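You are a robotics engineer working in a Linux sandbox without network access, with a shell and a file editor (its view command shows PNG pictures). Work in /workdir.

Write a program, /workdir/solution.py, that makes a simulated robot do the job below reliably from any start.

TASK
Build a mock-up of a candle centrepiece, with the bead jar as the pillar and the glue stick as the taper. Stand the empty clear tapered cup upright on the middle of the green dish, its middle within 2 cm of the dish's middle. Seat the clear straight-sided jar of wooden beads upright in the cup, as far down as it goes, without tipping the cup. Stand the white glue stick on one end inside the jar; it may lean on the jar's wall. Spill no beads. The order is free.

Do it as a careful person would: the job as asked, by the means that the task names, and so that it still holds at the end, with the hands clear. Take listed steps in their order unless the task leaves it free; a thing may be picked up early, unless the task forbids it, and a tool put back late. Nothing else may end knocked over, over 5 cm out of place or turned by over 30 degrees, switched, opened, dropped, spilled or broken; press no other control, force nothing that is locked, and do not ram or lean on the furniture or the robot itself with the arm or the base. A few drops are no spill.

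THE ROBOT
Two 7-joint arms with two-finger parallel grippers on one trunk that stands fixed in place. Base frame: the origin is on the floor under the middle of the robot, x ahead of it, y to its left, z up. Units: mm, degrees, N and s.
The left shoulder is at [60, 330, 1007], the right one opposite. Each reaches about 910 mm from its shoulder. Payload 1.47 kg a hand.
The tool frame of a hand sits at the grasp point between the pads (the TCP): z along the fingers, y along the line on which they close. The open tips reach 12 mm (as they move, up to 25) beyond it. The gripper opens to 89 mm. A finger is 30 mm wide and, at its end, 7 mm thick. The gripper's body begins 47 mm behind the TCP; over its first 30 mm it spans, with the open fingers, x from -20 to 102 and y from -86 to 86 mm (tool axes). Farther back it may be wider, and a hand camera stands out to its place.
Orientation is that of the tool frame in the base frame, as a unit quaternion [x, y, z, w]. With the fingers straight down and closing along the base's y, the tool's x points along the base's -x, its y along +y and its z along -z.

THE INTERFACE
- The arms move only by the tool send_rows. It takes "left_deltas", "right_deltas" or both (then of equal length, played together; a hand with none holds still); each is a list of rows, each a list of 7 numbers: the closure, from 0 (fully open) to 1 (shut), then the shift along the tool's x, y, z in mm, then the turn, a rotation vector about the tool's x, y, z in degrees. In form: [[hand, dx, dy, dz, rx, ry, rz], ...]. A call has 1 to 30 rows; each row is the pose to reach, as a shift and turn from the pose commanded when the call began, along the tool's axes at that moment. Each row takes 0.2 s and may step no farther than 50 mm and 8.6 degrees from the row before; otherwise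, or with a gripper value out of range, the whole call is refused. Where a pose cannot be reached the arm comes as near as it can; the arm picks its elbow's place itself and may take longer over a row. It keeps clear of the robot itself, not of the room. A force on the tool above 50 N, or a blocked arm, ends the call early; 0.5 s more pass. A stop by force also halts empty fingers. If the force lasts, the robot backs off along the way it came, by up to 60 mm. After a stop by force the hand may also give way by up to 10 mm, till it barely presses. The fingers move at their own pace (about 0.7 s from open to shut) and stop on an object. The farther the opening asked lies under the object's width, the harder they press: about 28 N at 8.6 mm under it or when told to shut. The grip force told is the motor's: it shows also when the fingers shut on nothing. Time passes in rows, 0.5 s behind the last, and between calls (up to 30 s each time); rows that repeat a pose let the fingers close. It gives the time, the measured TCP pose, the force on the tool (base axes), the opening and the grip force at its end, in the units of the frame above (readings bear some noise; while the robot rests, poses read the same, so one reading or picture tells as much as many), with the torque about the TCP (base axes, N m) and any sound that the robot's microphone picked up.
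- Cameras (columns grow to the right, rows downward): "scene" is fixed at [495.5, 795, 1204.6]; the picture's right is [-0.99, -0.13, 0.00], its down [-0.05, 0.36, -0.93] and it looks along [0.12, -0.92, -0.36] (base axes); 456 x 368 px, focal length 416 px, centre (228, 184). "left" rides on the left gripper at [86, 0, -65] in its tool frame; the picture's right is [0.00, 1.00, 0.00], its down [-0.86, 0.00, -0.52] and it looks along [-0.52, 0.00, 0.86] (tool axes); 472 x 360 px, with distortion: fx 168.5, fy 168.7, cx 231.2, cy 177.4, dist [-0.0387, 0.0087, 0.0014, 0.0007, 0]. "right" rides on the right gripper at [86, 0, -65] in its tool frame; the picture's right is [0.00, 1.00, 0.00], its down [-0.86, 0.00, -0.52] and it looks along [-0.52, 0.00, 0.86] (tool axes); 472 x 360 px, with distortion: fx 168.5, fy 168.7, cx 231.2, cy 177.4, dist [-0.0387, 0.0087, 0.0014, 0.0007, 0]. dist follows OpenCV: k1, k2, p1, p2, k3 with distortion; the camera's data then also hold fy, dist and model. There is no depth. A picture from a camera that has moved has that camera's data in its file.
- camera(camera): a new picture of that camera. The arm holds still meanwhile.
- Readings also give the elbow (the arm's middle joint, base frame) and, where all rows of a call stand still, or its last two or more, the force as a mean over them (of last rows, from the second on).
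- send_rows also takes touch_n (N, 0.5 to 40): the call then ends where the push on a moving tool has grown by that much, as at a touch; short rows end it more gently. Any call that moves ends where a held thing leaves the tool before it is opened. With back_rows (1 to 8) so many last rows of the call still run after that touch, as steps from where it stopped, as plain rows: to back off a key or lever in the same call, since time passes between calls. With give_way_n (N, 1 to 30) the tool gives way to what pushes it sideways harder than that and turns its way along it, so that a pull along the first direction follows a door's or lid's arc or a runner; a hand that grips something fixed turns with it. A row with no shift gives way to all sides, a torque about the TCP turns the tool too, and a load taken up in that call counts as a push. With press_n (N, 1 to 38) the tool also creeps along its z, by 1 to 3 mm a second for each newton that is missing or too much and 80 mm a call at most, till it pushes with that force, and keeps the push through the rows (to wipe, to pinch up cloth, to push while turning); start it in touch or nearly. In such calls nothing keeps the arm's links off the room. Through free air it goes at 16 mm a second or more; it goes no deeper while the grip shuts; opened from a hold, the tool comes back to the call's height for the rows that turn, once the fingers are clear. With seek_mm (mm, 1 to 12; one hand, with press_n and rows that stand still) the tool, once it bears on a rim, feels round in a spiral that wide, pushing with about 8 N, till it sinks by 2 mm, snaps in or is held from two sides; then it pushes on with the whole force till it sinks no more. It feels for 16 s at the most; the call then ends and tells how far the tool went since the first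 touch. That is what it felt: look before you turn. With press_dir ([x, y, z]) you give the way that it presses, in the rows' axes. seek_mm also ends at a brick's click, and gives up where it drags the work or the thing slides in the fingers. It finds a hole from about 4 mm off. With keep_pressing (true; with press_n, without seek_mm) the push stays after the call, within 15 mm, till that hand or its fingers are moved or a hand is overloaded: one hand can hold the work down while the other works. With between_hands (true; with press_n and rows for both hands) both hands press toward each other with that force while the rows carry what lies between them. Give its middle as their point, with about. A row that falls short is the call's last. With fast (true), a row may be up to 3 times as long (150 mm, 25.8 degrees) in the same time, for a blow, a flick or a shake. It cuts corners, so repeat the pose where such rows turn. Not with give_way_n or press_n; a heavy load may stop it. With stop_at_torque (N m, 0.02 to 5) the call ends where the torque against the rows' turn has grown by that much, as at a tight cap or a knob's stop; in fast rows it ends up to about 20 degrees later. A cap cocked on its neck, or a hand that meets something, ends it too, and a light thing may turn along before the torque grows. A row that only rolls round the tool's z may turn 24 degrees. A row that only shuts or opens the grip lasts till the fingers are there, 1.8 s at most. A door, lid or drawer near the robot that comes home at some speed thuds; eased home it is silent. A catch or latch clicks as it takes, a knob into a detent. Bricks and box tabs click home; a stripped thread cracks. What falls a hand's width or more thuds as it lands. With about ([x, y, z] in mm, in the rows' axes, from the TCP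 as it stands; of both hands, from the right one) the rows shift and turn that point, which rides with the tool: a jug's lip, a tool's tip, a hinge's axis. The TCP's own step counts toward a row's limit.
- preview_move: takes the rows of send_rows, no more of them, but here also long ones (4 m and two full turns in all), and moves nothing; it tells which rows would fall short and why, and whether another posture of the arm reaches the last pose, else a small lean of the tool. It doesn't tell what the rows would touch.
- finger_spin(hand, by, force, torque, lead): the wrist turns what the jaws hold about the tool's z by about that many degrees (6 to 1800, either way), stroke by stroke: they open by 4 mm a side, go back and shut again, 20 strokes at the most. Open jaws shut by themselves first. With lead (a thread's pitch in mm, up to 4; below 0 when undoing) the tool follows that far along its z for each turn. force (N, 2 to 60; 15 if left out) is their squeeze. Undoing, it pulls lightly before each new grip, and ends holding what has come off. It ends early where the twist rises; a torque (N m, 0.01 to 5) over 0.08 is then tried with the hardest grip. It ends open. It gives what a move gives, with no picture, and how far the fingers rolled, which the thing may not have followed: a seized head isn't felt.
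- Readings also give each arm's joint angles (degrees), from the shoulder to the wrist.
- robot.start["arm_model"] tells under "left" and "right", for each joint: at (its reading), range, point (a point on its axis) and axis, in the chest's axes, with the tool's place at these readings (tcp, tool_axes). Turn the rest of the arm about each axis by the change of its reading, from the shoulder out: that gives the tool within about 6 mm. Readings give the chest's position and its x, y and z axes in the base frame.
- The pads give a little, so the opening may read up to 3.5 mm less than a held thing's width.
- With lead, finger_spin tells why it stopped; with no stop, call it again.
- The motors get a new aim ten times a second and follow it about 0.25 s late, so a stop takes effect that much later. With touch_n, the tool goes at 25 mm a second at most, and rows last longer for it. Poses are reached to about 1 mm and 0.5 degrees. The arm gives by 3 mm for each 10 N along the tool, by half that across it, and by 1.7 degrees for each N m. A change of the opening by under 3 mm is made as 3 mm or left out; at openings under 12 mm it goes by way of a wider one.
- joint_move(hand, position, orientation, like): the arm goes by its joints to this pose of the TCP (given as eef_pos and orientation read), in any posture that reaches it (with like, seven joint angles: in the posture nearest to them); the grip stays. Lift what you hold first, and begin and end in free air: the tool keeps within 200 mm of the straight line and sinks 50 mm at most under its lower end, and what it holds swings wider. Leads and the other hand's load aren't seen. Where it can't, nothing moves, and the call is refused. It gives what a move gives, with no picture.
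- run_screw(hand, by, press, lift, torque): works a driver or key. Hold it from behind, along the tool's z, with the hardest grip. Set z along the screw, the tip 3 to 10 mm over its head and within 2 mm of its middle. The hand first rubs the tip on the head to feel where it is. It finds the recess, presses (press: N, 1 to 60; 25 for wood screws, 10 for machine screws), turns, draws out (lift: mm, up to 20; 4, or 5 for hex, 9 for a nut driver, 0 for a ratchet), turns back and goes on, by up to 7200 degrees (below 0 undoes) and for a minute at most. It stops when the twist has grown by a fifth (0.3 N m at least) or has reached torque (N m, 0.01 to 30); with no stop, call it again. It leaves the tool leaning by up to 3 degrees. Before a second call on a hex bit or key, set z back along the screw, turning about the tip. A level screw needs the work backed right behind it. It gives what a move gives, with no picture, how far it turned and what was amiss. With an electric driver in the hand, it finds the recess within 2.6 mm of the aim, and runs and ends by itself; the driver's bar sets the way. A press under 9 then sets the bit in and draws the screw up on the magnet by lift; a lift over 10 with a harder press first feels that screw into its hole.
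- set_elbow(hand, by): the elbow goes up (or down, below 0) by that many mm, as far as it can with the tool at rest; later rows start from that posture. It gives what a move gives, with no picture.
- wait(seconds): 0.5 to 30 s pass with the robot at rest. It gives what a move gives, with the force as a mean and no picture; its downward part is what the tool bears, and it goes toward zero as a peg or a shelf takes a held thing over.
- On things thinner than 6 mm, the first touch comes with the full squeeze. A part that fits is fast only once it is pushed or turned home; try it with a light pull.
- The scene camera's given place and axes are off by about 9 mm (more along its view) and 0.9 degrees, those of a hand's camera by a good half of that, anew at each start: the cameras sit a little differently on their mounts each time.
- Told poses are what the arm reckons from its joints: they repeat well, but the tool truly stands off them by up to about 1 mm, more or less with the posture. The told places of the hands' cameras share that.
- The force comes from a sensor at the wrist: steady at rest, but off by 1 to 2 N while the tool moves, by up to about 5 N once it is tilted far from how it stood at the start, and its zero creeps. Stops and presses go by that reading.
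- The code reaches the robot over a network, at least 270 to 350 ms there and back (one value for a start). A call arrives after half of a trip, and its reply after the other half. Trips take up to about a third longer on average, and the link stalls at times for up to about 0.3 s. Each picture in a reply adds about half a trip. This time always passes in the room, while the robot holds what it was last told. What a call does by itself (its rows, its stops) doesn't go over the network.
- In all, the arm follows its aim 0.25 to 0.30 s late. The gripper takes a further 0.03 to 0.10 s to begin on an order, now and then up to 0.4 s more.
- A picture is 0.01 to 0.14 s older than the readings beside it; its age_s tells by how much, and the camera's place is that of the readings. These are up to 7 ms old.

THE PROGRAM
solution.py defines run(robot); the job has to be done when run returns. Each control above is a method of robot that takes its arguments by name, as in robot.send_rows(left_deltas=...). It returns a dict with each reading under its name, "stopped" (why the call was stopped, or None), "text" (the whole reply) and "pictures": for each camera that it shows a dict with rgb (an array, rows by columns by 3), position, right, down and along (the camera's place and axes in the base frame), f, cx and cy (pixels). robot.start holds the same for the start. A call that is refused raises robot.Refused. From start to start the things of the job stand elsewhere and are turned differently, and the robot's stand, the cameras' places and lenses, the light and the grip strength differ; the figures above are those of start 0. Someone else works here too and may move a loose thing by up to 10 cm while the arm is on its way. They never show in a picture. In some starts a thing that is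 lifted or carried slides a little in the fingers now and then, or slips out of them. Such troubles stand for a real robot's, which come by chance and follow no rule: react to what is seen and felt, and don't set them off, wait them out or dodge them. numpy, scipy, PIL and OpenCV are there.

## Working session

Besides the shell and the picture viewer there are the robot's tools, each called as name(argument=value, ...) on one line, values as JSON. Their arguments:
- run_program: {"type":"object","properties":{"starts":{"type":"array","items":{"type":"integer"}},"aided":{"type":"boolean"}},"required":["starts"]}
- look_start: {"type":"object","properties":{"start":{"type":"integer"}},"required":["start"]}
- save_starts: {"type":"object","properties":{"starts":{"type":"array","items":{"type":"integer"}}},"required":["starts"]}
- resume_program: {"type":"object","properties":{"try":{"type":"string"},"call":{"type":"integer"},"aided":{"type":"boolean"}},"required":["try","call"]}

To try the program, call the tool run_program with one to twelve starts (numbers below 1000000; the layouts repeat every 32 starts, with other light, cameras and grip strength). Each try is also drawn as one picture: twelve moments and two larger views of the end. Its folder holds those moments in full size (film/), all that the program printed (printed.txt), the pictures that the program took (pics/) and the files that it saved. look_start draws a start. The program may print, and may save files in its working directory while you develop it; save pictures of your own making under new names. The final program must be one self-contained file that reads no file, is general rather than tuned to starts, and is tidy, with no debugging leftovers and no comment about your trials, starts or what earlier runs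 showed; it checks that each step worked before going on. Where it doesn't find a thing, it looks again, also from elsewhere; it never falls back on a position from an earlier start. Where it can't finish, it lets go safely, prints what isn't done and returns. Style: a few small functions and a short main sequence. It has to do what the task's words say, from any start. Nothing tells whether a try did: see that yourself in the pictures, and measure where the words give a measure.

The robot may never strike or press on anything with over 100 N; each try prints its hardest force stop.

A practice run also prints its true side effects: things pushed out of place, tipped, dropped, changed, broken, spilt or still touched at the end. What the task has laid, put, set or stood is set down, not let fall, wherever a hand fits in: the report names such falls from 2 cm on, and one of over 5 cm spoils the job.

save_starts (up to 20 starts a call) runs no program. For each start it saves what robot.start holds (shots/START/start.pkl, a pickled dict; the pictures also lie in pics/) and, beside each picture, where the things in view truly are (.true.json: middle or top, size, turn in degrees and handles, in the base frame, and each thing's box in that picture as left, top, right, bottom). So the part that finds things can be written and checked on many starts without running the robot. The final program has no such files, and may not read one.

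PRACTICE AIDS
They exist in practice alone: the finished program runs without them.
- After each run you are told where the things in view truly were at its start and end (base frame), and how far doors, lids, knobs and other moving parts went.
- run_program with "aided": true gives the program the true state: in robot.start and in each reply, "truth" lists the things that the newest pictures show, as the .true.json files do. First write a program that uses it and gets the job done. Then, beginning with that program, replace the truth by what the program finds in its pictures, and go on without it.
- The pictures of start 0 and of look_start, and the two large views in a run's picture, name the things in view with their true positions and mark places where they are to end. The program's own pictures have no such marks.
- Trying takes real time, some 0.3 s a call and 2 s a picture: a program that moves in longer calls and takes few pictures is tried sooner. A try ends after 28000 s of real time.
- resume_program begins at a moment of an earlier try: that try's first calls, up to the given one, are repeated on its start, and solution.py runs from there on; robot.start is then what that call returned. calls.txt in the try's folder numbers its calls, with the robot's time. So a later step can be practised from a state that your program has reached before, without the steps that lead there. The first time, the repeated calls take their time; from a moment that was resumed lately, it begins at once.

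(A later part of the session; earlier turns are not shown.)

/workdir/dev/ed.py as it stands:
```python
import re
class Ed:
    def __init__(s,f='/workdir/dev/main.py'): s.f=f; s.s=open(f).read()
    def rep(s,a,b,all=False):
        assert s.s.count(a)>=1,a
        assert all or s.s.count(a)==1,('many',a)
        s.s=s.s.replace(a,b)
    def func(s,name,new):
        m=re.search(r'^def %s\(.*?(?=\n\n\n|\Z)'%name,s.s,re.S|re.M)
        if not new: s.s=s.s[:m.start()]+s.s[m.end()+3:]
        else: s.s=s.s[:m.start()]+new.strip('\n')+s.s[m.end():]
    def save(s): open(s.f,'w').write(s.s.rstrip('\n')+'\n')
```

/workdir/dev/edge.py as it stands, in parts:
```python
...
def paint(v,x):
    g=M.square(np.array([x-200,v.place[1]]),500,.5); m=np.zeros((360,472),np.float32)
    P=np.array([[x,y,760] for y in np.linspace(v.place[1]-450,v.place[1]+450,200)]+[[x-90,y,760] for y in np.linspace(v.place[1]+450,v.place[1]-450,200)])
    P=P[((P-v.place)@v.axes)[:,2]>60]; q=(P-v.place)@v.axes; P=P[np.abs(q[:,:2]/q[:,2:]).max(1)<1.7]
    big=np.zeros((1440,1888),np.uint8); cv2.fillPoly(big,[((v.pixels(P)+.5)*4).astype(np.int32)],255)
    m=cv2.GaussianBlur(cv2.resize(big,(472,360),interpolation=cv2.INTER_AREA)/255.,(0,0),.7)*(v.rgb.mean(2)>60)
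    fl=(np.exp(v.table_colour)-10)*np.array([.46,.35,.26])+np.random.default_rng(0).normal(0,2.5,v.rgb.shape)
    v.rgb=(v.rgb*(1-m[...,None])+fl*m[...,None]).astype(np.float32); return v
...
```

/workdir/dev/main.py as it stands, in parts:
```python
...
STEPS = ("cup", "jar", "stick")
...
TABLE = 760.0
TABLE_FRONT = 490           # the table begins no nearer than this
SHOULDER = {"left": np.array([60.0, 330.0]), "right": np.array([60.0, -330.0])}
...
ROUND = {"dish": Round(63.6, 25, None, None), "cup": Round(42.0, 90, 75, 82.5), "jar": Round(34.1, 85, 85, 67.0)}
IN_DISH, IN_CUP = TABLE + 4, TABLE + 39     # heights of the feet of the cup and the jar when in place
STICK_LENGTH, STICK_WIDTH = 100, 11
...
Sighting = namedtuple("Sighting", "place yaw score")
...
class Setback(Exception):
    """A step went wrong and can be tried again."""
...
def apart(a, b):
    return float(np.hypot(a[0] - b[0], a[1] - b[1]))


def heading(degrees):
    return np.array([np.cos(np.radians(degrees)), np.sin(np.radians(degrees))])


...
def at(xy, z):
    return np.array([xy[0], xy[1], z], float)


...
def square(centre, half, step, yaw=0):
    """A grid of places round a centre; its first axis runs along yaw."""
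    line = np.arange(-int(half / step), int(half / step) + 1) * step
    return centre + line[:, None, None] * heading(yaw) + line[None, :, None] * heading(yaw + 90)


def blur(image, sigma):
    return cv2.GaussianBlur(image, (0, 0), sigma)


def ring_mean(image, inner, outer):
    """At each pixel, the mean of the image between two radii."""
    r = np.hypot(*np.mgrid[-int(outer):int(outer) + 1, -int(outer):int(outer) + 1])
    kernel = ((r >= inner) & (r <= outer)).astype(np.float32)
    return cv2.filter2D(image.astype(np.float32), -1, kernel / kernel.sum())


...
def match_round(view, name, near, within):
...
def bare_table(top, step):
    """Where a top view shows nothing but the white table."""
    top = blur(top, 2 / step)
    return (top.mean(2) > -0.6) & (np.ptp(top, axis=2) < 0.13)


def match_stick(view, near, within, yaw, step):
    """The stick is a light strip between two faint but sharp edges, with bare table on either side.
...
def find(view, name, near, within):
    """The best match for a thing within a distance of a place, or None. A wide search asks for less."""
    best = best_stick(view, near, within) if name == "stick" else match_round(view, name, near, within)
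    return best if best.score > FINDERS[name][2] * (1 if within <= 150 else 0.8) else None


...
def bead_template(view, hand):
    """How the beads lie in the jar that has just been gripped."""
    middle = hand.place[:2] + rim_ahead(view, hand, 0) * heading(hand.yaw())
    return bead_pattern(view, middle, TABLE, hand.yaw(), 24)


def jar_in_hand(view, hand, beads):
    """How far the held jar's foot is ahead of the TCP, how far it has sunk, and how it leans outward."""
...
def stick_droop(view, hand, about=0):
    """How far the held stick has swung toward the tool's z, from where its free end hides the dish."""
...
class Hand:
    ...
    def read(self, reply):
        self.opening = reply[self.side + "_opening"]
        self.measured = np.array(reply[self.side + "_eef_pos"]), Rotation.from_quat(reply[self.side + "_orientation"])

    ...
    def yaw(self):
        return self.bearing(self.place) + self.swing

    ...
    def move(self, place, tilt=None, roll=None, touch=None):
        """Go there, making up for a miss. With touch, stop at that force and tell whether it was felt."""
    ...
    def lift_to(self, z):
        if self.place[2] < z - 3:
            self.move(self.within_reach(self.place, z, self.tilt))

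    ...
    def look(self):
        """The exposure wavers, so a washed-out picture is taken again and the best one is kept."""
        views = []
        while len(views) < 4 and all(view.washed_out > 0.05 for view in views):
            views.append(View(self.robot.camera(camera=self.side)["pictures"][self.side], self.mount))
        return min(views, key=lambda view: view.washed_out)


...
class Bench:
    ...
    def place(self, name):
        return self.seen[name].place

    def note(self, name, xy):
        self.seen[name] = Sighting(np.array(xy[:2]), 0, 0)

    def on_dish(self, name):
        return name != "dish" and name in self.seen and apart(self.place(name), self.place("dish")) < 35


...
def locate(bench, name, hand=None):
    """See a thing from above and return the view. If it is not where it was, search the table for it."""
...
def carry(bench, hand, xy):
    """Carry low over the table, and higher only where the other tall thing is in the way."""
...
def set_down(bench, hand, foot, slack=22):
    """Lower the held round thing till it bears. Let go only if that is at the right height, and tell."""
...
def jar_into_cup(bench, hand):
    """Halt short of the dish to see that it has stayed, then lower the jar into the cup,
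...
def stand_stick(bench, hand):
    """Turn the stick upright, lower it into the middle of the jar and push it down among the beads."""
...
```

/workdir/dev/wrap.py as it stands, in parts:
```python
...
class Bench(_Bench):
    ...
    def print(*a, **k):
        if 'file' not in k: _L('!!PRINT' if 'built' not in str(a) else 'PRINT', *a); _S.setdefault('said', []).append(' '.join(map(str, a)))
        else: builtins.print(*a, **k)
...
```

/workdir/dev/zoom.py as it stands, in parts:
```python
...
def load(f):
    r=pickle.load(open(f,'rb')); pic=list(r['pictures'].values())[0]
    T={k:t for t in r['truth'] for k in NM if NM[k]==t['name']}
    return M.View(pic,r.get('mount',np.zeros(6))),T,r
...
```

View /tmp/a.png

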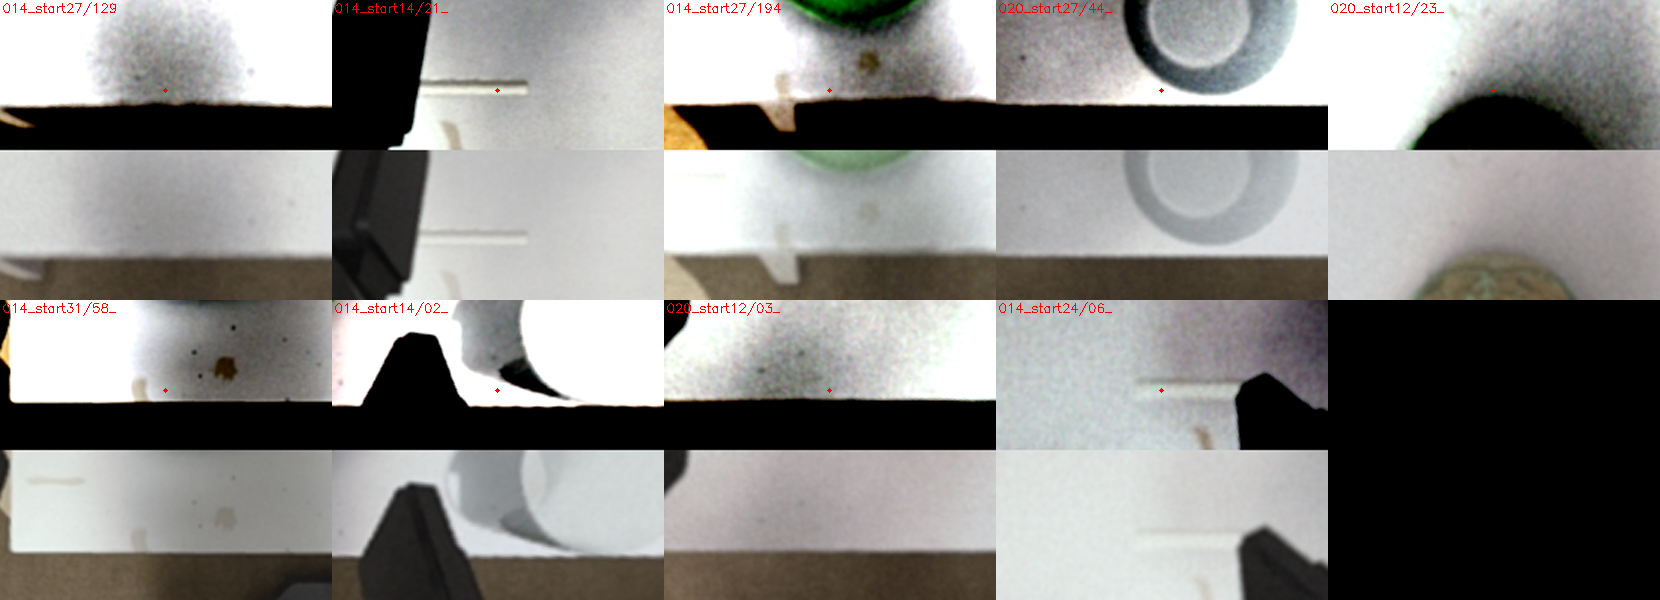

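```bash
cd /workdir && python3 - <<'E'
import sys; sys.path.insert(0,'dev')
from ed import Ed
e=Ed()
e.func('match_stick','''def match_stick(view, near, within, yaw, step):
    """The stick is a light strip between two faint but sharp edges, with bare table on either side.
    Where it lies along the table's edge, only its inner side shows."""
    def aside(image, mm):
        return np.roll(image, round(mm / step), 1)

    def lengthwise(image):
        return cv2.blur(image.astype(np.float32), (3, int(70 / step)))

    def side(sign, enough, margin):
        """The share of the stick's length along which an edge runs, less what runs on beyond its ends."""
        edge = np.clip(sign * slope / enough, -1, 1) * cv2.erode(bare, np.ones((3, 5)))
        along = np.abs(np.arange(-int(margin / step), int(margin / step) + 1) * step)
        line = cv2.filter2D(edge, -1, np.where(along <= STICK_LENGTH / 2, step, -step)[:, None] / STICK_LENGTH)
        return np.maximum(aside(line, sign * 3.2), aside(line, sign * 5.2))

    grid = square(near, within + 85, step, yaw)
    top = view.top(grid, TABLE + STICK_WIDTH / 2)
    bare = bare_table(top, step).astype(np.uint8)
    floor = lengthwise((top.mean(2) < -0.6) & (top[..., 0] - top[..., 2] > 0.2)) > 0.5
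    grey = cv2.GaussianBlur(top.mean(2), (0, 0), 0.7, sigmaY=2 / step)
    slope = np.gradient(grey, step, axis=1)
    slope -= median_filter(slope * bare, (1, int(12 / step) * 2 + 1))
    grain = blur(np.minimum(np.abs(slope), 0.01), 20 / step)
    beyond = round(11 / step)
    uneven = sum(np.abs(np.roll(grey, beyond, axis) - np.roll(grey, -beyond, axis)) for axis in (0, 1))
    rise, fall = (side(sign, 0.001 + 2 * grain, 64) for sign in (1, -1))
    score = (rise + fall) / 4 + np.minimum(rise, fall) / 2 - 3 * np.maximum(lengthwise(np.minimum(uneven, 0.4)) - 0.09, 0)
    for sign in (1, -1):
        at_edge = aside(floor, -18 * sign) & aside(floor, -36 * sign) & (aside(lengthwise(bare), -4 * sign) > 0.6)
        score = np.maximum(score, 0.9 * side(sign, 0.008, 80) * at_edge)
    score = blur(score, 0.7)
    score[(np.linalg.norm(grid - near, axis=2) > within) | (grid[..., 0] < TABLE_FRONT)] = -1
    best = np.unravel_index(score.argmax(), score.shape)
    return Sighting(grid[best], yaw, score[best])
''')
e.save()
E
time OMP_NUM_THREADS=1 python3 /tmp/l.py
```

```text
follow 14 [(0.86, '14_start27/195', [522.0, 389.0]), (0.84, '20_start20/07_', [534.0, 366.0]), (0.83, '14_start27/194', [527.0, 341.0]), (0.77, '20_start27/47_', [526.0, -93.0]), (0.77, '20_start27/44_', [532.0, -41.0]), (0.75, '14_start27/129', [528.0, 139.0]), (0.75, '14_start14/21_', [628.0, -228.0]), (0.73, '20_start27/45_', [532.0, -38.0]), (0.66, '14_start14/13_', [578.0, 79.0]), (0.65, '20_start27/46_', [533.0, -39.0])]
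survey 46 [(0.71, '20_start31/111', [580.0, -318.0]), (0.71, '14_start24/06_', [679.0, -119.0]), (0.7, '20_start31/117', [578.0, -324.0]), (0.68, '14_start27/191', [532.0, 340.0]), (0.65, '14_start14/02_', [583.0, 53.0]), (0.64, '20_start20/02_', [533.0, 363.0]), (0.63, '14_start27/126', [527.0, 99.0]), (0.62, '20_start12/05_', [627.0, -183.0]), (0.6, '20_start11/05_', [532.0, 131.0]), (0.6, '14_start28/03_', [633.0, 156.0])]
[('06_', 0.54), ('115', 0.83), ('132', 0.87), ('133', 0.95), ('14_', 0.71), ('51_', 0.95), ('56_', 0.75), ('58_', 0.79), ('59_', 0.63), ('61_', 0.87), ('62_', 0.89), ('64_', 0.81), ('65_', 0.83), ('66_', 1.01)]
6 30 16 16 [-0.1  1.4] [1.3 1.5]
8 30 22 23 [-0.6  0.6] [0.8 1.7]
10 30 27 28 [-1.4  0.9] [1.2 1.5]
13 30 27 29 [-2.   1.3] [1.3 3.1]
17 30 27 29 [-1.6  1. ] [1. 2.]
real	2m10.362s
user	3m58.183s
sys	0m16.150s
```

```bash
cd /workdir && cat > /tmp/n.py <<'E'
import sys,glob,pickle,numpy as np,cv2
sys.path.insert(0,'dev'); import zoom as Z
from main import *
np.set_printoptions(suppress=True,linewidth=220,precision=0)
for p,c in [('014_start27/129',(528,139)),('014_start27/195',(522,389)),('020_start20/07_',(534,366)),('020_start27/47_',(526,-93)),('020_start31/61_',(583,-265))]:
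    v=Z.load(glob.glob('runs/'+p+'*pkl')[0])[0]; c=np.array(c,float)
    s=max((match_stick(v,c,40,y,1.0) for y in range(76,105)),key=lambda s:s.score); print(p,s)
    g=v.top(square(s.place,90,1.0,s.yaw),765.5).mean(2)
    for a,b in ((10,38),(42,70),(76,104),(110,138),(142,170)): print('  ',(g[a:b,78:102].mean(0)-g[a:b,78:82].mean())*1000)
E
python3 /tmp/n.py
```

```text
014_start27/129 Sighting(place=array([524., 144.]), yaw=94, score=np.float32(0.80842096))
   [  -5.   -0.    2.    4.    5.    6.    8.   11.   12.   12.   12.   12.   13.   16.   20.   22.   21.   13.  -10.  -52. -112. -182. -278. -413.]
   [  -0.   -0.   -0.    1.    1.   -2.   -4.   -4.    1.    7.    7.    3.   -0.    0.   -1.  -14.  -41.  -79. -122. -183. -277. -420. -606. -812.]
   [   -3.     1.     1.     0.     0.    -0.    -3.    -6.    -6.     0.     8.    10.     7.    -4.   -26.   -60.  -107.  -177.  -292.  -461.  -667.  -862. -1001. -1066.]
   [   -5.     1.     4.    -0.    -5.    -8.    -7.    -0.    13.    26.    29.    17.   -12.   -54.  -109.  -194.  -328.  -512.  -713.  -888.  -990. -1025. -1035. -1042.]
   [   -1.     0.     1.     0.     1.     6.    13.    19.    17.    -1.   -41.  -102.  -184.  -293.  -447.  -645.  -854. -1017. -1104. -1130. -1124. -1115. -1107. -1096.]
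014_start27/195 Sighting(place=array([522., 389.]), yaw=87, score=np.float32(0.8606899))
   [  -1.   -2.   -0.    3.    3.    8.   18.   18.   -5.  -56. -125. -198. -287. -396. -543. -711. -866. -946. -969. -961. -953. -945. -946. -951.]
   [   1.   -1.   -1.    2.    4.    9.   20.   38.   53.   54.   33.   -5.  -58. -107. -159. -222. -307. -392. -461. -503. -507. -502. -501. -509.]
   [   0.   -1.   -1.    2.    6.    8.   13.   21.   32.   40.   40.   28.   -2.  -46.  -98. -162. -243. -363. -517. -692. -836. -926. -948. -954.]
   [  -1.   -1.    0.    1.    3.    4.    5.    7.   11.   15.   19.   19.   17.   10.   -6.  -35.  -73. -134. -226. -378. -578. -783. -920. -955.]
   [  1.  -1.  -1.   0.   4.   7.   5.   5.  13.  25.  41.  59.  79.  96. 106. 107. 108. 103.  97. 104. 117. 130. 146. 159.]
020_start20/07_ Sighting(place=array([534., 368.]), yaw=76, score=np.float32(0.84641564))
   [   -5.    -2.     4.     3.   -16.   -57.  -123.  -226.  -360.  -514.  -673.  -833.  -967. -1058. -1111. -1125. -1128. -1130. -1132. -1137. -1122. -1097. -1084. -1092.]
   [ -14.   -5.    5.   14.   21.   29.   36.   45.   58.   70.   76.   74.   59.   22.  -45. -153. -286. -427. -554. -667. -768. -837. -870. -878.]
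   [-106.  -50.   26.  129.  237.  333.  406.  454.  483.  506.  526.  545.  561.  576.  589.  595.  601.  610.  619.  625.  623.  601.  556.  483.]
   [-119.  -40.   45.  114.  162.  191.  211.  229.  245.  260.  273.  282.  290.  298.  304.  309.  311.  312.  313.  317.  319.  318.  316.  316.]
   [-8. -3.  3.  8. 10. 11. 13. 14. 14. 16. 20. 23. 23. 25. 29. 30. 30. 32. 33. 33. 33. 32. 32. 35.]
020_start27/47_ Sighting(place=array([527., -60.]), yaw=95, score=np.float32(0.8347561))
   [  -8.   -2.    4.    6.    7.    6.    6.    6.    6.    5.    3.    2.    3.    4.    5.    6.    5.    6.    6.    7.    4.  -33. -133. -307.]
   [  -7.   -4.    2.    9.   16.   25.   38.   57.   80.  107.  142.  179.  212.  235.  246.  247.  248.  246.  219.  132.  -37. -286. -588. -845.]
   [  -11.    -6.     1.    16.    40.    68.    91.   115.   145.   185.   231.   275.   310.   327.   324.   289.   195.    17.  -254.  -585.  -885. -1044. -1085. -1084.]
   [   -4.    -1.     1.     4.    10.    17.    22.    26.    29.    32.    41.    43.    14.   -73.  -242.  -511.  -844. -1148. -1322. -1380. -1392. -1383. -1368. -1359.]
   [   -8.    -4.     4.     8.    10.    15.    21.    29.    33.    17.   -46.  -184.  -416.  -717. -1009. -1183. -1238. -1252. -1255. -1246. -1237. -1238. -1247. -1253.]
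020_start31/61_ Sighting(place=array([ 579., -240.]), yaw=92, score=np.float32(0.88640493))
   [    1.     0.    -0.    -1.    -1.    -2.    -6.   -20.   -32.   -25.   -15.   -10.    -5.    -1.    -0.    -1.    -3.    -2.     1.   -20.  -135.  -430.  -923. -1394.]
   [    0.     0.     0.    -1.    -2.   -11.   -30.   -33.   -17.    -5.    -1.     2.     5.     7.     6.     1.    -2.    -1.     4.    10.   -66.  -357.  -872. -1273.]
   [   -1.    -0.     1.     0.   -15.   -39.   -37.   -13.     1.     6.     9.    12.    12.    11.     7.     4.     6.    12.    10.  -103.  -459. -1015. -1356. -1340.]
   [   -3.    -0.     2.     1.    -3.    -1.    11.    25.    36.    44.    52.    59.    63.    66.    65.    70.    84.    67.  -101.  -548. -1145. -1384. -1324. -1312.]
   [   -8.    -3.     3.     8.    13.    21.    29.    35.    40.    45.    50.    57.    63.    68.    78.   100.    84.  -116.  -626. -1282. -1479. -1413. -1406. -1410.]
```

```bash
cd /workdir && python3 - <<'E'
import sys; sys.path.insert(0,'dev')
from ed import Ed
e=Ed()
e.rep('''        score = np.maximum(score, 0.9 * side(sign, 0.008, 80) * at_edge)''','''        dark_line = np.minimum(side(sign, 0.005, 70), aside(side(-sign, 0.005, 70), 11 * sign))
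        score = np.maximum(score, dark_line * at_edge)''')
e.rep("Where it lies along the table's edge, only its inner side shows.","Where it lies along the table's edge, only its inner side shows, as a dark line.")
e.save()
E
time OMP_NUM_THREADS=1 python3 /tmp/l.py
```

```text
follow 1 [(0.75, '14_start14/21_', [628.0, -228.0])]
survey 19 [(0.74, '20_start31/117', [582.0, -294.0]), (0.71, '14_start24/06_', [679.0, -119.0]), (0.62, '20_start12/05_', [627.0, -183.0]), (0.58, '14_start27/164', [824.0, 330.0]), (0.58, '14_start27/148', [925.0, 42.0]), (0.58, '14_start27/147', [926.0, 39.0]), (0.57, '14_start27/151', [837.0, -278.0]), (0.55, '14_start27/146', [929.0, 3.0]), (0.54, '14_start27/12_', [821.0, 10.0]), (0.54, '14_start27/120', [920.0, 64.0])]
[('06_', 0.54), ('115', 0.83), ('132', 0.87), ('133', 0.98), ('14_', 0.71), ('51_', 0.95), ('56_', 0.75), ('58_', 0.79), ('59_', 0.63), ('61_', 0.77), ('62_', 0.93), ('64_', 0.88), ('65_', 0.92), ('66_', 0.9)]
6 30 7 7 [0.9 1.3] [0.6 1.3]
8 30 17 18 [-0.1  0.4] [0.9 1.4]
10 30 19 20 [-0.5  0.7] [1.1 1.3]
13 30 16 24 [-0.4  1.7] [1.6 3.9]
17 30 29 29 [-1.3  0.9] [0.7 1.2]
real	2m37.902s
user	4m47.908s
sys	0m19.516s
```

```bash
cd /workdir && cat > /tmp/k.py <<'E'
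import sys,pickle,numpy as np,cv2
sys.path.insert(0,'dev'); import zoom as Z, edge as E
from main import *
def centred(view, stick):
    top = view.top(square(stick.place, 100, 1.0, stick.yaw), TABLE + STICK_WIDTH / 2)
    slope = np.gradient(blur(top.mean(2), 0.7), axis=1)[:, 88:113]
    bare = cv2.erode(bare_table(top, 1.0).astype(np.uint8), np.ones((7, ER)))[:, 88:113]
    slope = (slope - np.median(slope * bare, axis=1, keepdims=True)) * bare
    section = np.median(slope[60:141], axis=0)
    shown = np.clip(slope @ section / (section @ section + 1e-9), 0, 2)
    past_end = np.abs(np.arange(-60, 61)) - STICK_LENGTH / 2
    fit = np.convolve(shown, np.select([past_end > 0, past_end > -10], [-1, 1], 0.2), "valid")
    return stick.place + (fit.argmax() - len(fit) // 2) * heading(stick.yaw)
P=pickle.load(open('/tmp/ends.pk','rb'))
S={0:[(f,Z.load(f)[0],Sighting(*s),c) for f,s,c in P]}
for d in (8,11,13,16): S[d]=[(f,E.paint(Z.load(f)[0],c[0]-d),Sighting(*s),c) for f,s,c in P[::2] if abs(s[1]-90)<4]
for ER in (7,9,11,13,15):
    for d,X in S.items():
        n=np.array([(centred(v,s)-c)@heading(s.yaw) for f,v,s,c in X]); print(ER,d,'sd %.1f >5: %d/%d max %.0f'%(n.std(),(abs(n)>5).sum(),len(n),abs(n).max()),end=' | ')
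    print()
E
OMP_NUM_THREADS=1 python3 /tmp/k.py
```

```text
7 0 sd 1.8 >5: 1/140 max 14 | 7 8 sd 1.2 >5: 0/48 max 4 | 7 11 sd 1.1 >5: 0/48 max 4 | 7 13 sd 1.1 >5: 0/48 max 4 | 7 16 sd 1.1 >5: 0/48 max 4 | 
9 0 sd 1.8 >5: 1/140 max 15 | 9 8 sd 1.7 >5: 1/48 max 8 | 9 11 sd 1.1 >5: 0/48 max 4 | 9 13 sd 1.1 >5: 0/48 max 4 | 9 16 sd 1.1 >5: 0/48 max 4 | 
11 0 sd 2.0 >5: 2/140 max 15 | 11 8 sd 1.7 >5: 1/48 max 8 | 11 11 sd 1.1 >5: 0/48 max 4 | 11 13 sd 1.0 >5: 0/48 max 4 | 11 16 sd 1.1 >5: 0/48 max 4 | 
13 0 sd 2.0 >5: 2/140 max 15 | 13 8 sd 1.3 >5: 1/48 max 6 | 13 11 sd 1.1 >5: 0/48 max 4 | 13 13 sd 1.1 >5: 0/48 max 4 | 13 16 sd 1.1 >5: 0/48 max 4 | 
15 0 sd 2.1 >5: 2/140 max 16 | 15 8 sd 2.0 >5: 2/48 max 9 | 15 11 sd 1.2 >5: 0/48 max 4 | 15 13 sd 1.1 >5: 0/48 max 4 | 15 16 sd 1.1 >5: 0/48 max 4 | 
```

```bash
cd /workdir && python3 - <<'E'
import sys; sys.path.insert(0,'dev')
from ed import Ed
e=Ed()
e.rep('''    top = view.top(square(stick.place, 100, 1.0, stick.yaw), TABLE + STICK_WIDTH / 2)[:, 88:113]
    slope = np.gradient(blur(top.mean(2), 0.7), axis=1)
    slope -= np.median(slope, axis=1, keepdims=True)
    slope *= cv2.erode(bare_table(top, 1.0).astype(np.uint8), np.ones((7, 7)))
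''','''    top = view.top(square(stick.place, 100, 1.0, stick.yaw), TABLE + STICK_WIDTH / 2)
    slope = np.gradient(blur(top.mean(2), 0.7), axis=1)[:, 88:113]
    bare = cv2.erode(bare_table(top, 1.0).astype(np.uint8), np.ones((7, 7)))[:, 88:113]
    slope = (slope - np.median(slope * bare, axis=1, keepdims=True)) * bare
''')
e.rep('''def bead_pattern(''','''def dish_astray(view, dish):
    """Whether a patch of green shows beside the place where the dish stood."""
    grid = square(dish, 170, 2.0)
    green = greenness(view.top(grid, TABLE + 15)) > 0.07
    return ring_mean(green & (np.linalg.norm(grid - dish, axis=2) > 75), 0, 6).max() > 0.85


def bead_pattern(''')
e.rep('''def dish_score(view, grid, step, foot):
    top = view.top(grid, foot + ROUND["dish"].height)
    green = top[..., 1] - np.maximum(top[..., 0], top[..., 2])
''','''def greenness(top):
    return top[..., 1] - np.maximum(top[..., 0], top[..., 2])


def dish_score(view, grid, step, foot):
    green = greenness(view.top(grid, foot + ROUND["dish"].height))
''')
e.func('jar_into_cup','''def jar_into_cup(bench, hand):
    """Lower the jar into the cup, allowing for how it hangs in the fingers."""
    beads = bead_template(hand.look(), hand)
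    cup = bench.place("cup")
    over = IN_DISH + ROUND["cup"].height + 25 + ROUND["jar"].grasp_height
    carry(bench, hand, cup + (hand.place[:2] - cup) * min(130 / apart(hand.place, cup), 1))
    for shift in ((0, 0), (0, 0), (-3, 0), (3, 0), (0, 3), (0, -3)):
        hand.lift_to(over)
        hand.move(at(cup, over))
        view = hand.look()
        if dish_astray(view, bench.place("dish")):
            raise Setback("the dish has moved")
        ahead, sunk, lean = jar_in_hand(view, hand, beads)
        if abs(lean) > 3:
            hand.move(hand.place, hand.tilt - lean)
            ahead, sunk, lean = jar_in_hand(hand.look(), hand, beads)
        hand.move(at(cup + shift - ahead * heading(hand.yaw()), over + sunk - 12))
        if set_down(bench, hand, IN_CUP + sunk, 14):
            return
    raise Setback("the jar did not go down into the cup")
''')
e.save()
E
sed -i 's/^fs=\[f for p in .*/fs=glob.glob("runs\/020_start31\/6[1-6]*pkl")/' /tmp/l.py; OMP_NUM_THREADS=1 python3 /tmp/l.py; grep -n -e pic -e 'find cup' -e MOVED runs/020_start27/log.txt | sed -n 28,90p | cut -c1-130 | awk '{$1=$1};1' | uniq -f 3 | head -50
```

```text
follow 0 []
survey 0 []
[('61_', 0.77), ('65_', 0.92), ('64_', 0.88), ('66_', 0.9), ('62_', 0.93)]
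6 30 7 7 [0.9 1.4] [0.6 1.2]
8 30 18 18 [-0.1  0.6] [0.9 1.2]
10 30 20 20 [-0.6  0.8] [1.1 1.4]
13 30 24 24 [-0.5  0.8] [1.4 1.2]
17 30 29 29 [-1.3  0.9] [0.7 1.2]
60: 80.1 #44 pic 24_l_locate.follow
61: 80.1 find cup w140: ([627.1, 20.2], 0, 0.97) err [ 1.1 -0.8]
62: 83.7 !!MOVED cup [626.0, 21.0, 805.0] -> [591.0, -46.0, 805.0] tilt 0 yaw 55.0 56.0 move/look_over/pick_round
63: 83.7 #45 l move/look_over/pick_round [586.1 42.2 879.7] o 88.9 F [1.0, -0.2, -0.9] q [ 36 19 -12 133 -19 -17 18]
64: 83.7 !!MOVED cup [591.0, -46.0, 805.0] -> [581.0, -65.0, 805.0] tilt 0 yaw 56.0 56.0 look_over/pick_round/bring_round
65: 83.7 #46 pic 25_l_bring_round.pick_round
66: 83.7 #47 pic 26_l_bring_round.pick_round
67: 83.7 #48 pic 27_l_bring_round.pick_round
68: 83.7 #49 pic 28_l_bring_round.pick_round
69: 83.7 find cup w110: None !!MISSED
73: 90.3 #52 pic 29_l_locate.follow
74: 90.3 #53 pic 30_l_locate.follow
75: 90.3 #54 pic 31_l_locate.follow
76: 90.3 #55 pic 32_l_locate.follow
80: 95.3 #57 pic 33_l_locate.follow
81: 95.3 #58 pic 34_l_locate.follow
82: 95.3 #59 pic 35_l_locate.follow
83: 95.3 #60 pic 36_l_locate.follow
84: 95.3 find cup w140: None !!MISSED
86: 98.8 #62 pic 37_l_locate.follow
87: 98.8 #63 pic 38_l_locate.follow
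88: 98.8 #64 pic 39_l_locate.follow
89: 98.8 #65 pic 40_l_locate.follow
90: 98.8 find cup w140: None !!MISSED
94: 110.4 #69 pic 41_r_bring_round.locate.survey
95: 110.4 #70 pic 42_r_bring_round.locate.survey
96: 110.4 #71 pic 43_r_bring_round.locate.survey
97: 110.4 find cup w280: ([588.3, -61.9], 0, 0.67) err [7.3 3.1]
101: 121.7 #75 pic 44_l_locate.follow
102: 121.7 #76 pic 45_l_locate.follow
103: 121.7 #77 pic 46_l_locate.follow
104: 121.7 #78 pic 47_l_locate.follow
105: 121.7 find cup w140: ([581.8, -65.8], 0, 0.98) err [ 0.8 -0.8]
106: 125.3 #79 l move/look_over/pick_round [548. -38.1 880.6] o 88.9 F [0.9, 0.0, -1.0] q [ 47 21 -16 130 -26 -17 26]
107: 125.3 #80 pic 48_l_bring_round.pick_round
108: 125.3 #81 pic 49_l_bring_round.pick_round
109: 125.3 #82 pic 50_l_bring_round.pick_round
110: 125.3 find cup w110: ([581.4, -65.4], 0, 0.96) err [ 0.4 -0.4]
111: 130.3 #83 l move/pick_round/bring_round [582. -65.8 835. ] o 88.9 F [1.0, 0.0, -1.0] q [ 45 33 -13 119 -24 -19 26]
112: 132.1 #84 l jaws/grip/pick_round [582.1 -65.4 835.5] o 83.2 F [1.0, 0.3, -0.7] q [ 45 33 -13 119 -24 -19 26]
115: 138.9 #87 pic 51_l_build.bring_round.cup_onto_dish
116: 138.9 #88 pic 52_l_build.bring_round.cup_onto_dish
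117: 138.9 #89 pic 53_l_build.bring_round.cup_onto_dish
118: 138.9 #90 pic 54_l_build.bring_round.cup_onto_dish
127: 155.4 #98 pic 55_l_locate.follow
128: 155.4 #99 pic 56_l_locate.follow
129: 155.4 #100 pic 57_l_locate.follow
130: 155.4 #101 pic 58_l_locate.follow
134: 159.0 #103 pic 59_l_build.inspect
135: 159.0 #104 pic 60_l_build.inspect
```

```bash
cd /workdir && python3 - <<'E'
import sys; sys.path.insert(0,'dev')
from ed import Ed
e=Ed()
e.rep('''        return name != "dish" and name in self.seen and apart(self.place(name), self.place("dish")) < 35''','''        return {name, "dish"} <= self.seen.keys() and apart(self.place(name), self.place("dish")) < 35''')
e.rep('''    view = locate(bench, "dish")
    dish = bench.place("dish")
    jar = find(''','''    load = [name for name in STEPS if bench.on_dish(name)]
    view = locate(bench, "dish")
    dish = bench.place("dish")
    for name in load:
        if not bench.on_dish(name):
            bench.note(name, dish)
    jar = find(''')
e.rep('''    droop = stick_droop(hand.look(), hand)
    if droop > 32:''','''    view = hand.look()
    if dish_astray(view, bench.place("dish")):
        raise Setback("the dish has moved")
    droop = stick_droop(view, hand)
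    if droop > 32:''')
e.save()
E
grep -n 'on_dish(' dev/main.py
cat > /tmp/g2.py <<'E'
import sys,glob,numpy as np
sys.path.insert(0,'dev'); import zoom as Z
from main import *
def astray(view, dish):
    grid = square(dish, 170, 2.0)
    green = greenness(view.top(grid, TABLE + 15)) > 0.07
    return ring_mean(green & (np.linalg.norm(grid - dish, axis=2) > 75), 0, 6).max()
A=[]
for f in sorted(glob.glob('runs/0*/*stand_stick.pkl')):
    v,T,r=Z.load(f)
    if 'dish' in T and 'cmd' in r: A.append((round(float(astray(v,np.array(T['dish']['centre'][:2]))),2),f[5:22]))
print(len(A),sorted(A)[-5:])
E
python3 /tmp/g2.py; for d in runs/0{10,14,20}_*; do grep END $d/log.txt | python3 -c "
import sys,re
s=sys.stdin.read(); T=eval(s[s.index('{'):s.index('}')+1]); c,j,d,k=(T[x] for x in ('cup','jar','dish','stick'))
import math; h=lambda a,b: round(math.dist(a[0][:2],b[0][:2]))
print('$d'[5:],'cup off',h(c,d),'tilt',c[1],'| jar off',h(j,c),'z',j[0][2],'tilt',j[1],j[2],'| stick',h(k,j),'tilt',k[1],k[2])"; done
```

```text
551:    def on_dish(self, name):
646:    return IN_DISH if bench.on_dish(name) else TABLE
652:    kind, within = ("cup on dish", 12) if name == "cup" and bench.on_dish(name) else (name, 110)
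739:    if not bench.on_dish(name):
857:    load = [name for name in STEPS if bench.on_dish(name)]
861:        if not bench.on_dish(name):
868:        return None if bench.on_dish("stick") and stick_in_jar(view, jar.place) else "stick"
869:    if not bench.on_dish("cup"):
94 [(0.19, '020_start59/68_l_'), (0.2, '008_start3/26_r_b'), (0.27, '008_start0/30_l_b'), (0.27, '010_start20/21_l_'), (0.42, '008_start3/25_r_b')]
010_start11 cup off 1 tilt 0 | jar off 1 z 843.0 tilt 2 [799.0, 887.0] | stick 18 tilt 162 [813.0, 912.0]
010_start12 cup off 1 tilt 0 | jar off 1 z 842.0 tilt 2 [799.0, 886.0] | stick 18 tilt 18 [809.0, 909.0]
010_start13 cup off 4 tilt 0 | jar off 1 z 844.0 tilt 0 [801.0, 886.0] | stick 17 tilt 161 [812.0, 911.0]
010_start14 cup off 1 tilt 0 | jar off 0 z 843.0 tilt 0 [800.0, 886.0] | stick 412 tilt 90 [759.0, 772.0]
010_start15 cup off 3 tilt 0 | jar off 0 z 843.0 tilt 0 [800.0, 885.0] | stick 15 tilt 160 [810.0, 908.0]
010_start16 cup off 2 tilt 0 | jar off 0 z 843.0 tilt 0 [800.0, 886.0] | stick 17 tilt 162 [810.0, 909.0]
010_start17 cup off 1 tilt 0 | jar off 0 z 843.0 tilt 0 [801.0, 886.0] | stick 16 tilt 162 [809.0, 909.0]
010_start18 cup off 3 tilt 0 | jar off 0 z 843.0 tilt 0 [800.0, 886.0] | stick 515 tilt 90 [759.0, 772.0]
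010_start19 cup off 6 tilt 0 | jar off 1 z 842.0 tilt 2 [798.0, 886.0] | stick 18 tilt 18 [808.0, 908.0]
010_start20 cup off 2 tilt 0 | jar off 2 z 842.0 tilt 4 [797.0, 887.0] | stick 17 tilt 161 [807.0, 907.0]
014_start14 cup off 2 tilt 0 | jar off 0 z 843.0 tilt 0 [800.0, 886.0] | stick 17 tilt 162 [809.0, 908.0]
014_start18 cup off 1 tilt 0 | jar off 0 z 843.0 tilt 1 [800.0, 886.0] | stick 14 tilt 22 [810.0, 909.0]
014_start21 cup off 4 tilt 0 | jar off 1 z 842.0 tilt 3 [798.0, 887.0] | stick 16 tilt 161 [809.0, 909.0]
014_start22 cup off 3 tilt 0 | jar off 1 z 842.0 tilt 1 [799.0, 886.0] | stick 14 tilt 160 [809.0, 908.0]
014_start23 cup off 3 tilt 0 | jar off 3 z 843.0 tilt 4 [797.0, 888.0] | stick 19 tilt 159 [811.0, 909.0]
014_start24 cup off 1 tilt 0 | jar off 1 z 843.0 tilt 1 [800.0, 886.0] | stick 17 tilt 18 [809.0, 909.0]
014_start25 cup off 1 tilt 0 | jar off 1 z 842.0 tilt 1 [799.0, 886.0] | stick 13 tilt 26 [811.0, 907.0]
014_start26 cup off 1 tilt 0 | jar off 0 z 843.0 tilt 1 [800.0, 886.0] | stick 17 tilt 17 [809.0, 909.0]
014_start27 cup off 2 tilt 0 | jar off 696 z 34.0 tilt 90 [-12.0, 80.0] | stick 1215 tilt 90 [759.0, 772.0]
014_start28 cup off 1 tilt 0 | jar off 0 z 843.0 tilt 0 [800.0, 886.0] | stick 17 tilt 163 [809.0, 909.0]
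014_start30 cup off 3 tilt 0 | jar off 0 z 843.0 tilt 0 [800.0, 885.0] | stick 15 tilt 160 [809.0, 907.0]
014_start31 cup off 1 tilt 0 | jar off 0 z 843.0 tilt 0 [801.0, 886.0] | stick 15 tilt 21 [811.0, 909.0]
020_start1 cup off 2 tilt 0 | jar off 1 z 842.0 tilt 0 [800.0, 885.0] | stick 16 tilt 18 [808.0, 908.0]
020_start11 cup off 3 tilt 0 | jar off 0 z 843.0 tilt 1 [800.0, 886.0] | stick 16 tilt 160 [809.0, 908.0]
020_start12 cup off 1 tilt 0 | jar off 1 z 842.0 tilt 1 [799.0, 886.0] | stick 16 tilt 20 [809.0, 907.0]
020_start18 cup off 3 tilt 0 | jar off 0 z 843.0 tilt 0 [800.0, 886.0] | stick 16 tilt 21 [809.0, 908.0]
020_start20 cup off 2 tilt 0 | jar off 0 z 843.0 tilt 1 [800.0, 886.0] | stick 17 tilt 162 [809.0, 909.0]
020_start27 cup off 1 tilt 0 | jar off 0 z 843.0 tilt 1 [800.0, 886.0] | stick 12 tilt 155 [808.0, 905.0]
020_start29 cup off 3 tilt 0 | jar off 0 z 844.0 tilt 0 [801.0, 886.0] | stick 16 tilt 17 [808.0, 908.0]
020_start3 cup off 5 tilt 0 | jar off 0 z 844.0 tilt 1 [800.0, 887.0] | stick 13 tilt 156 [810.0, 908.0]
020_start30 cup off 6 tilt 0 | jar off 4 z 842.0 tilt 6 [796.0, 888.0] | stick 17 tilt 161 [807.0, 907.0]
020_start31 cup off 0 tilt 0 | jar off 0 z 843.0 tilt 0 [800.0, 886.0] | stick 609 tilt 90 [758.0, 773.0]
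020_start4 cup off 3 tilt 0 | jar off 1 z 843.0 tilt 2 [800.0, 887.0] | stick 19 tilt 163 [810.0, 910.0]
020_start59 cup off 1 tilt 0 | jar off 0 z 843.0 tilt 0 [800.0, 885.0] | stick 214 tilt 90 [759.0, 772.0]
```

```bash
cd /workdir && cat > /tmp/c.py <<'E'
import sys,glob,numpy as np
sys.path.insert(0,'dev'); import zoom as Z
from main import *
np.set_printoptions(suppress=True,precision=1)
R=[]
for d in sorted(glob.glob('runs/0[12]*')):
    fs=sorted(glob.glob(d+'/*.pkl'),key=lambda f:int(f.split('/')[-1].split('_')[0])); last=None; prev=None
    for f in fs:
        if 'cup_onto_dish' in f:
            v,T,r=Z.load(f); last=r['cmd'][0][:2]
        if f.endswith('inspect.pkl') and prev and 'inspect.pkl' not in prev[-12:] and last is not None:
            v,T,r=Z.load(f); w,T2,r2=Z.load(prev)
            if 'cup' in T and 'dish' in T and apart(T['cup']['centre'],T['dish']['centre'])<20 and apart(r2['cmd'][0],T['dish']['centre'])<70:
                c=np.array(T['cup']['centre'][:2]); o=heading(np.degrees(np.arctan2(*(c-SHOULDER['left' if '_l_' in f else 'right'])[::-1]))); B=np.array([o,[-o[1],o[0]]])
                a,b=(match_round(x,'cup on dish',last,25) for x in (w,v))
                R.append((f[5:20],B@(a.place-c),a.score,B@(b.place-c),b.score,B@(last-c)))
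        prev=f
A,Bq,L=(np.array([x[i] for x in R]) for i in (1,3,5)); sa,sb=(np.array([x[i] for x in R]) for i in (2,4))
for n,e in (('above',A),('oblique',Bq),('set',L),('mean',(A+Bq)/2),('median',np.median([A,Bq,L],0)),('best',np.where((sa>sb)[:,None],A,Bq))): print(n,len(e),e.mean(0),e.std(0),np.sort(np.hypot(*e.T))[-5:])
print(np.sort(sa)[:6].round(2).tolist(),np.sort(sb)[:6].round(2).tolist())
for x in R:
    if max(np.hypot(*x[1]),np.hypot(*x[3]))>2.6: print(x[0],x[1],round(float(x[2]),2),x[3],round(float(x[4]),2),x[5])
E
OMP_NUM_THREADS=1 python3 /tmp/c.py
```

```text
above 62 [-3.5 -1.2] [5.4 4.5] [12.9 13.2 14.  16.4 18.8]
oblique 62 [-0.1  0.3] [1.  0.7] [1.8 1.8 1.8 2.  6. ]
set 62 [-0.1  0.1] [0.9 0.8] [2.3 2.3 2.3 2.3 3. ]
mean 62 [-1.8 -0.4] [2.6 2.4] [6.4 7.2 7.7 8.  9.7]
median 62 [-0.   0.1] [0.7 0.6] [1.6 1.7 1.8 2.  2.3]
best 62 [-0.6  0.3] [2.5 0.8] [ 6.   8.2  8.3  9.1 11.6]
[0.52, 0.53, 0.54, 0.54, 0.55, 0.56] [0.53, 0.56, 0.59, 0.6, 0.6, 0.65]
010_start11/13_ [  3.7 -18.5] 0.54 [ 0.2 -0.4] 0.7 [ 2.3 -0.2]
010_start12/18_ [-7.7 -0.1] 0.6 [0.3 0.5] 0.79 [0.9 0.7]
010_start13/12_ [-9.7  0.3] 0.62 [0.  0.7] 0.79 [-0.8 -0.7]
010_start16/12_ [-8.   2.1] 0.8 [0.9 0.9] 0.77 [0.5 0.3]
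010_start17/12_ [-11.6  -0.3] 0.74 [-1.3 -0.5] 0.74 [-1.7 -1.1]
010_start18/12_ [-8.3 -1.5] 0.55 [0.7 0.8] 0.66 [-0.   0.3]
010_start18/17_ [-8.1 -1.2] 0.64 [1.4 0.8] 0.67 [-0.   0.3]
010_start20/12_ [-4.9 -1.8] 0.53 [-0.  -1.1] 0.78 [3. 0.]
014_start18/12_ [-7.  -1.3] 0.56 [1.1 0.9] 0.68 [1.  0.5]
014_start18/17_ [-6.6 -0.9] 0.57 [1.  0.9] 0.68 [1.  0.5]
014_start21/25_ [ 2.7 -0.3] 0.72 [ 0.3 -0. ] 0.82 [-1.9  1.1]
014_start22/16_ [-7.4 -0.6] 0.58 [0.7 0.7] 0.81 [ 0.9 -0.6]
014_start25/20_ [-7.8  0.7] 0.69 [-1.1  0.2] 0.75 [ 0.2 -0. ]
014_start26/18_ [-8.7 -0.2] 0.68 [-0.9  0.3] 0.73 [1.2 0.5]
014_start27/37_ [-8.2 -0.1] 0.52 [0.6 0.3] 0.76 [-0.7  0.4]
014_start27/54_ [-9.5 -0. ] 0.56 [1.1 0.3] 0.6 [-0.1  0.8]
014_start27/77_ [-8.5  0.1] 0.57 [0.9 0.5] 0.75 [-0.7  0.4]
014_start27/107 [-7.8 -0.3] 0.61 [1.  0.1] 0.74 [-0.7  0.4]
014_start30/19_ [  0.6 -12.8] 0.61 [-5.7 -1.7] 0.65 [0.2 0.6]
014_start31/28_ [-7.7 -1.1] 0.69 [-0.6 -0. ] 0.82 [-0.4 -0.6]
014_start31/42_ [-7.9 -1.2] 0.71 [-0.3 -0.2] 0.83 [-0.4 -0.6]
017_start27/37_ [-8.1  0.2] 0.56 [ 0.6 -0.1] 0.77 [0.2 0.4]
017_start27/54_ [-9.  -0.6] 0.65 [0.5 0.3] 0.59 [0.4 0.1]
017_start59/12_ [-8.9  1.6] 0.69 [-0.2  1.2] 0.83 [-0.3  1.3]
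017_start59/17_ [  6.9 -12.2] 0.59 [-0.  -0.4] 0.65 [0.8 1.1]
020_start1/18_l [-8.6  0.4] 0.68 [0.4 1.8] 0.76 [-0.  -0.2]
020_start1/23_l [-8.7  1.2] 0.71 [-0.2  1.3] 0.74 [-0.  -0.2]
020_start12/17_ [-8.4 -0.8] 0.6 [0.8 0.8] 0.79 [ 1.  -0.5]
020_start18/12_ [-8.7 -1.1] 0.6 [-0.6  1.1] 0.72 [-0.8  0.2]
020_start18/17_ [-8.8 -1. ] 0.58 [0.1 0.9] 0.68 [-0.8  0.2]
020_start20/13_ [-8.  -1.1] 0.54 [-0.   0.3] 0.82 [-0.6  0. ]
020_start27/59_ [-7.6  1. ] 0.57 [1.5 0.9] 0.75 [0.9 0.7]
020_start27/73_ [-8.1 -0.9] 0.58 [0.3 1.3] 0.56 [ 1.1 -0.2]
020_start29/19_ [-9.5 -0.8] 0.63 [-0.4  1. ] 0.79 [-1.3 -1.4]
020_start30/14_ [  2.3 -11.1] 0.59 [0.1 0.8] 0.6 [-0.2  0.4]
020_start31/25_ [-8.2 -0.2] 0.69 [-0.4 -0.1] 0.84 [0. 0.]
020_start31/39_ [-7.6 -0.4] 0.75 [-0.4  0.4] 0.83 [0. 0.]
020_start4/12_l [-7.4  0.9] 0.65 [-0.1 -0.1] 0.75 [ 0.1 -0.5]
020_start59/16_ [-9.2 -1.5] 0.6 [-1.2  1.3] 0.83 [-0.6  1.1]
020_start59/21_ [  6.3 -11.3] 0.58 [-0.3 -0. ] 0.7 [0.5 1.1]
020_start59/26_ [  5.7 -11.9] 0.59 [-0.9  0.6] 0.67 [0.5 1.1]
020_start59/31_ [ 4.1 15.9] 0.6 [-0.5 -0.3] 0.7 [0.5 1.1]
```

```bash
cd /workdir && for s in 020_start30 020_start4 014_start23 010_start20; do echo "== $s"; grep -A14 'pic.*jar_into_cup' runs/$s/log.txt | grep -e jar_into -e inhand | tail -13 | sed -e 's/ q \[[^]]*\]//' -e 's/\/bring_round//' -e 's/(.* hand): the force on the tool changed by as much//' | cut -c1-190; done
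```

```text
== 020_start30
 177.2 #83 pic 27_l_build.bring_round.jar_into_cup
 181.4 #85 l move/carry/jar_into_cup [704.1 117.7 893.4] o 65.9 F [-0.4, 0.1, -0.6]  rel [-31.9   0.5  32.3] tilt 2
 183.1 #86 l move/lift_to/jar_into_cup [703.9 117.8 964.4] o 65.9 F [-0.5, 0.1, -0.4]  rel [-31.7   0.6  32.5] tilt 2
 183.1 #87 pic 28_l_build.bring_round.jar_into_cup
 186.3 #88 l move/jar_into_cup [680.1 264.9 963.9] o 65.9 F [-0.1, -0.3, -0.5]  rel [-33.    0.8  33.3] tilt 4
 186.3 #89 pic 29_l_build.bring_round.jar_into_cup
 186.3     inhand [1.  8.  2.6] true out 0.4 sunk 4.4 tilt 4 
 187.9 #90 l move/jar_into_cup [679.5 265.6 960.1] o 65.9 F [-0.1, 0.0, -0.4]  rel [-32.8   0.4  33.8] tilt 4
 191.9 #91 l move/set_down/jar_into_cup [679.8 265.5 892.4] o 65.9 F [-0.3, 0.3, 1.0] stopped in row 5  rel [-35.6   0.2  34.2] tilt 5 !!SLID jar [-3.4 -0.4  1.9]
 193.4 #92 l jaws/set_down/jar_into_cup [679.8 265.5 892.3] o 88.3 F [-0.2, -0.1, 0.3]  
 195.5 #93 l move/set_down/jar_into_cup [643.9 288.8 935. ] o 88.3 F [0.0, 1.2, -0.1]  
== 020_start4
 129.0 #57 r move/lift_to/jar_into_cup [676.8  98.4 963.3] o 66.1 F [0.0, -0.4, -0.4]  rel [-34.4  -0.2  35.3] tilt 4
 129.0 #58 pic 16_r_build.bring_round.jar_into_cup
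 129.0 #59 pic 17_r_build.bring_round.jar_into_cup
 132.8 #60 r move/jar_into_cup [637.7 243.8 962.9] o 66.1 F [-0.2, -0.6, -0.1]  rel [-37.6   0.5  37.2] tilt 6 !!SLID jar [-3.2  0.3  2.4]
 132.8 #61 pic 18_r_build.bring_round.jar_into_cup
 132.8     inhand [ 3.  18.   4.3] true out -0.4 sunk 10.4 tilt 6 
 134.5 #62 r move/jar_into_cup [638.  243.4 962.4] o 66.1 F [0.2, -0.6, 0.0]  rel [-37.5   0.2  36.9] tilt 1
 134.5 #63 pic 19_r_build.bring_round.jar_into_cup
 134.5     inhand [ -3.   16.  -10.6] true out -4.5 sunk 10.9 tilt 1 !!WRONG
 136.4 #64 r move/jar_into_cup [640.1 245.1 966.6] o 66.1 F [0.0, -0.8, -0.3]  rel [-37.1   0.5  37.5] tilt 1
 140.6 #65 r move/set_down/jar_into_cup [640.5 245.1 896. ] o 66.1 F [0.4, -0.3, 0.9] stopped in row 5 (right hand): the force on the tool changed by as muc rel [-37.5   0.3  37.6] tilt 2
 142.1 #66 r jaws/set_down/jar_into_cup [640.5 245.1 896. ] o 88.7 F [0.1, -0.4, 0.7]  
 143.6 #67 r move/set_down/jar_into_cup [612.5 217.3 940.7] o 88.7 F [-0.1, -0.4, 0.1]  
== 014_start23
 136.6 #67 pic 21_r_build.bring_round.jar_into_cup
 161.7 #83 pic 27_r_build.bring_round.jar_into_cup
 167.9 #85 r move/carry/jar_into_cup [750.7  16.8 892.5] o 66.4 F [-0.5, -0.2, -0.8]  rel [-31.2   0.4  33.2] tilt 3 !!SLID jar [-0.9  0.   2.5]
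 169.6 #86 r move/lift_to/jar_into_cup [750.8  17.  963.9] o 66.4 F [-0.5, -0.2, -0.9]  rel [-31.5   0.6  33.4] tilt 3
 169.6 #87 pic 28_r_build.bring_round.jar_into_cup
 169.6 #88 pic 29_r_build.bring_round.jar_into_cup
 173.3 #89 r move/jar_into_cup [738.  163.1 963.6] o 66.4 F [-0.7, 0.0, -0.9]  rel [-31.1   1.2  33.4] tilt 3
 173.3 #90 pic 30_r_build.bring_round.jar_into_cup
 173.3     inhand [3.  8.  1.7] true out 0.8 sunk 4.1 tilt 3 
 174.9 #91 r move/jar_into_cup [735.6 159.8 960. ] o 66.4 F [-0.7, -0.3, -0.7]  rel [-31.2  -0.2  33.8] tilt 3
 179.1 #92 r move/set_down/jar_into_cup [736.1 160.6 888.3] o 66.4 F [-0.3, -0.3, 0.5] stopped in row 5 (right hand): the force on the tool changed by as muc rel [-31.5   0.7  34. ] tilt 4
 180.4 #93 r jaws/set_down/jar_into_cup [735.5 160.  888.3] o 88.4 F [-0.7, -0.3, 0.0]  
 182.0 #94 r move/set_down/jar_into_cup [701.1 135.5 930.5] o 88.9 F [-0.4, -0.2, -0.1]  
== 010_start20
 112.5 #49 pic 15_l_build.bring_round.jar_into_cup
 119.4 #51 l move/carry/jar_into_cup [536.8 227.1 892.7] o 66.2 F [-0.2, 0.0, -0.9]  rel [-28.6  -0.3  30.4] tilt 0
 121.7 #52 l move/lift_to/jar_into_cup [536.5 226.1 964.6] o 66.2 F [-0.1, -0.4, -0.6]  rel [-28.9   0.   29.9] tilt 0
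 121.7 #53 pic 16_l_build.bring_round.jar_into_cup
 125.2 #54 l move/jar_into_cup [606.5 354.2 964.6] o 66.2 F [-0.1, -0.4, -0.7]  rel [-29.    0.2  29.8] tilt 0
 125.2 #55 pic 17_l_build.bring_round.jar_into_cup
 125.2     inhand [ 0.   4.  -1.7] true out 0.5 sunk -0.9 tilt 0 
 126.8 #56 l move/jar_into_cup [606.3 354.7 956.2] o 66.2 F [-0.1, 0.0, -1.2]  rel [-29.3  -0.2  30.4] tilt 0
 131.0 #57 l move/set_down/jar_into_cup [606.3 355.1 884. ] o 65.9 F [-0.4, 0.1, 0.8] stopped in row 5  rel [-31.3   0.1  28.1] tilt 3 !!SLID jar [-2.  -0.5 -2.4]
 132.4 #58 l jaws/set_down/jar_into_cup [606.4 355.1 884. ] o 88.6 F [-0.3, 0.0, -0.2]  
 134.1 #59 l move/set_down/jar_into_cup [563.1 353.  926.9] o 88.6 F [-0.3, 0.1, -0.3]  
```

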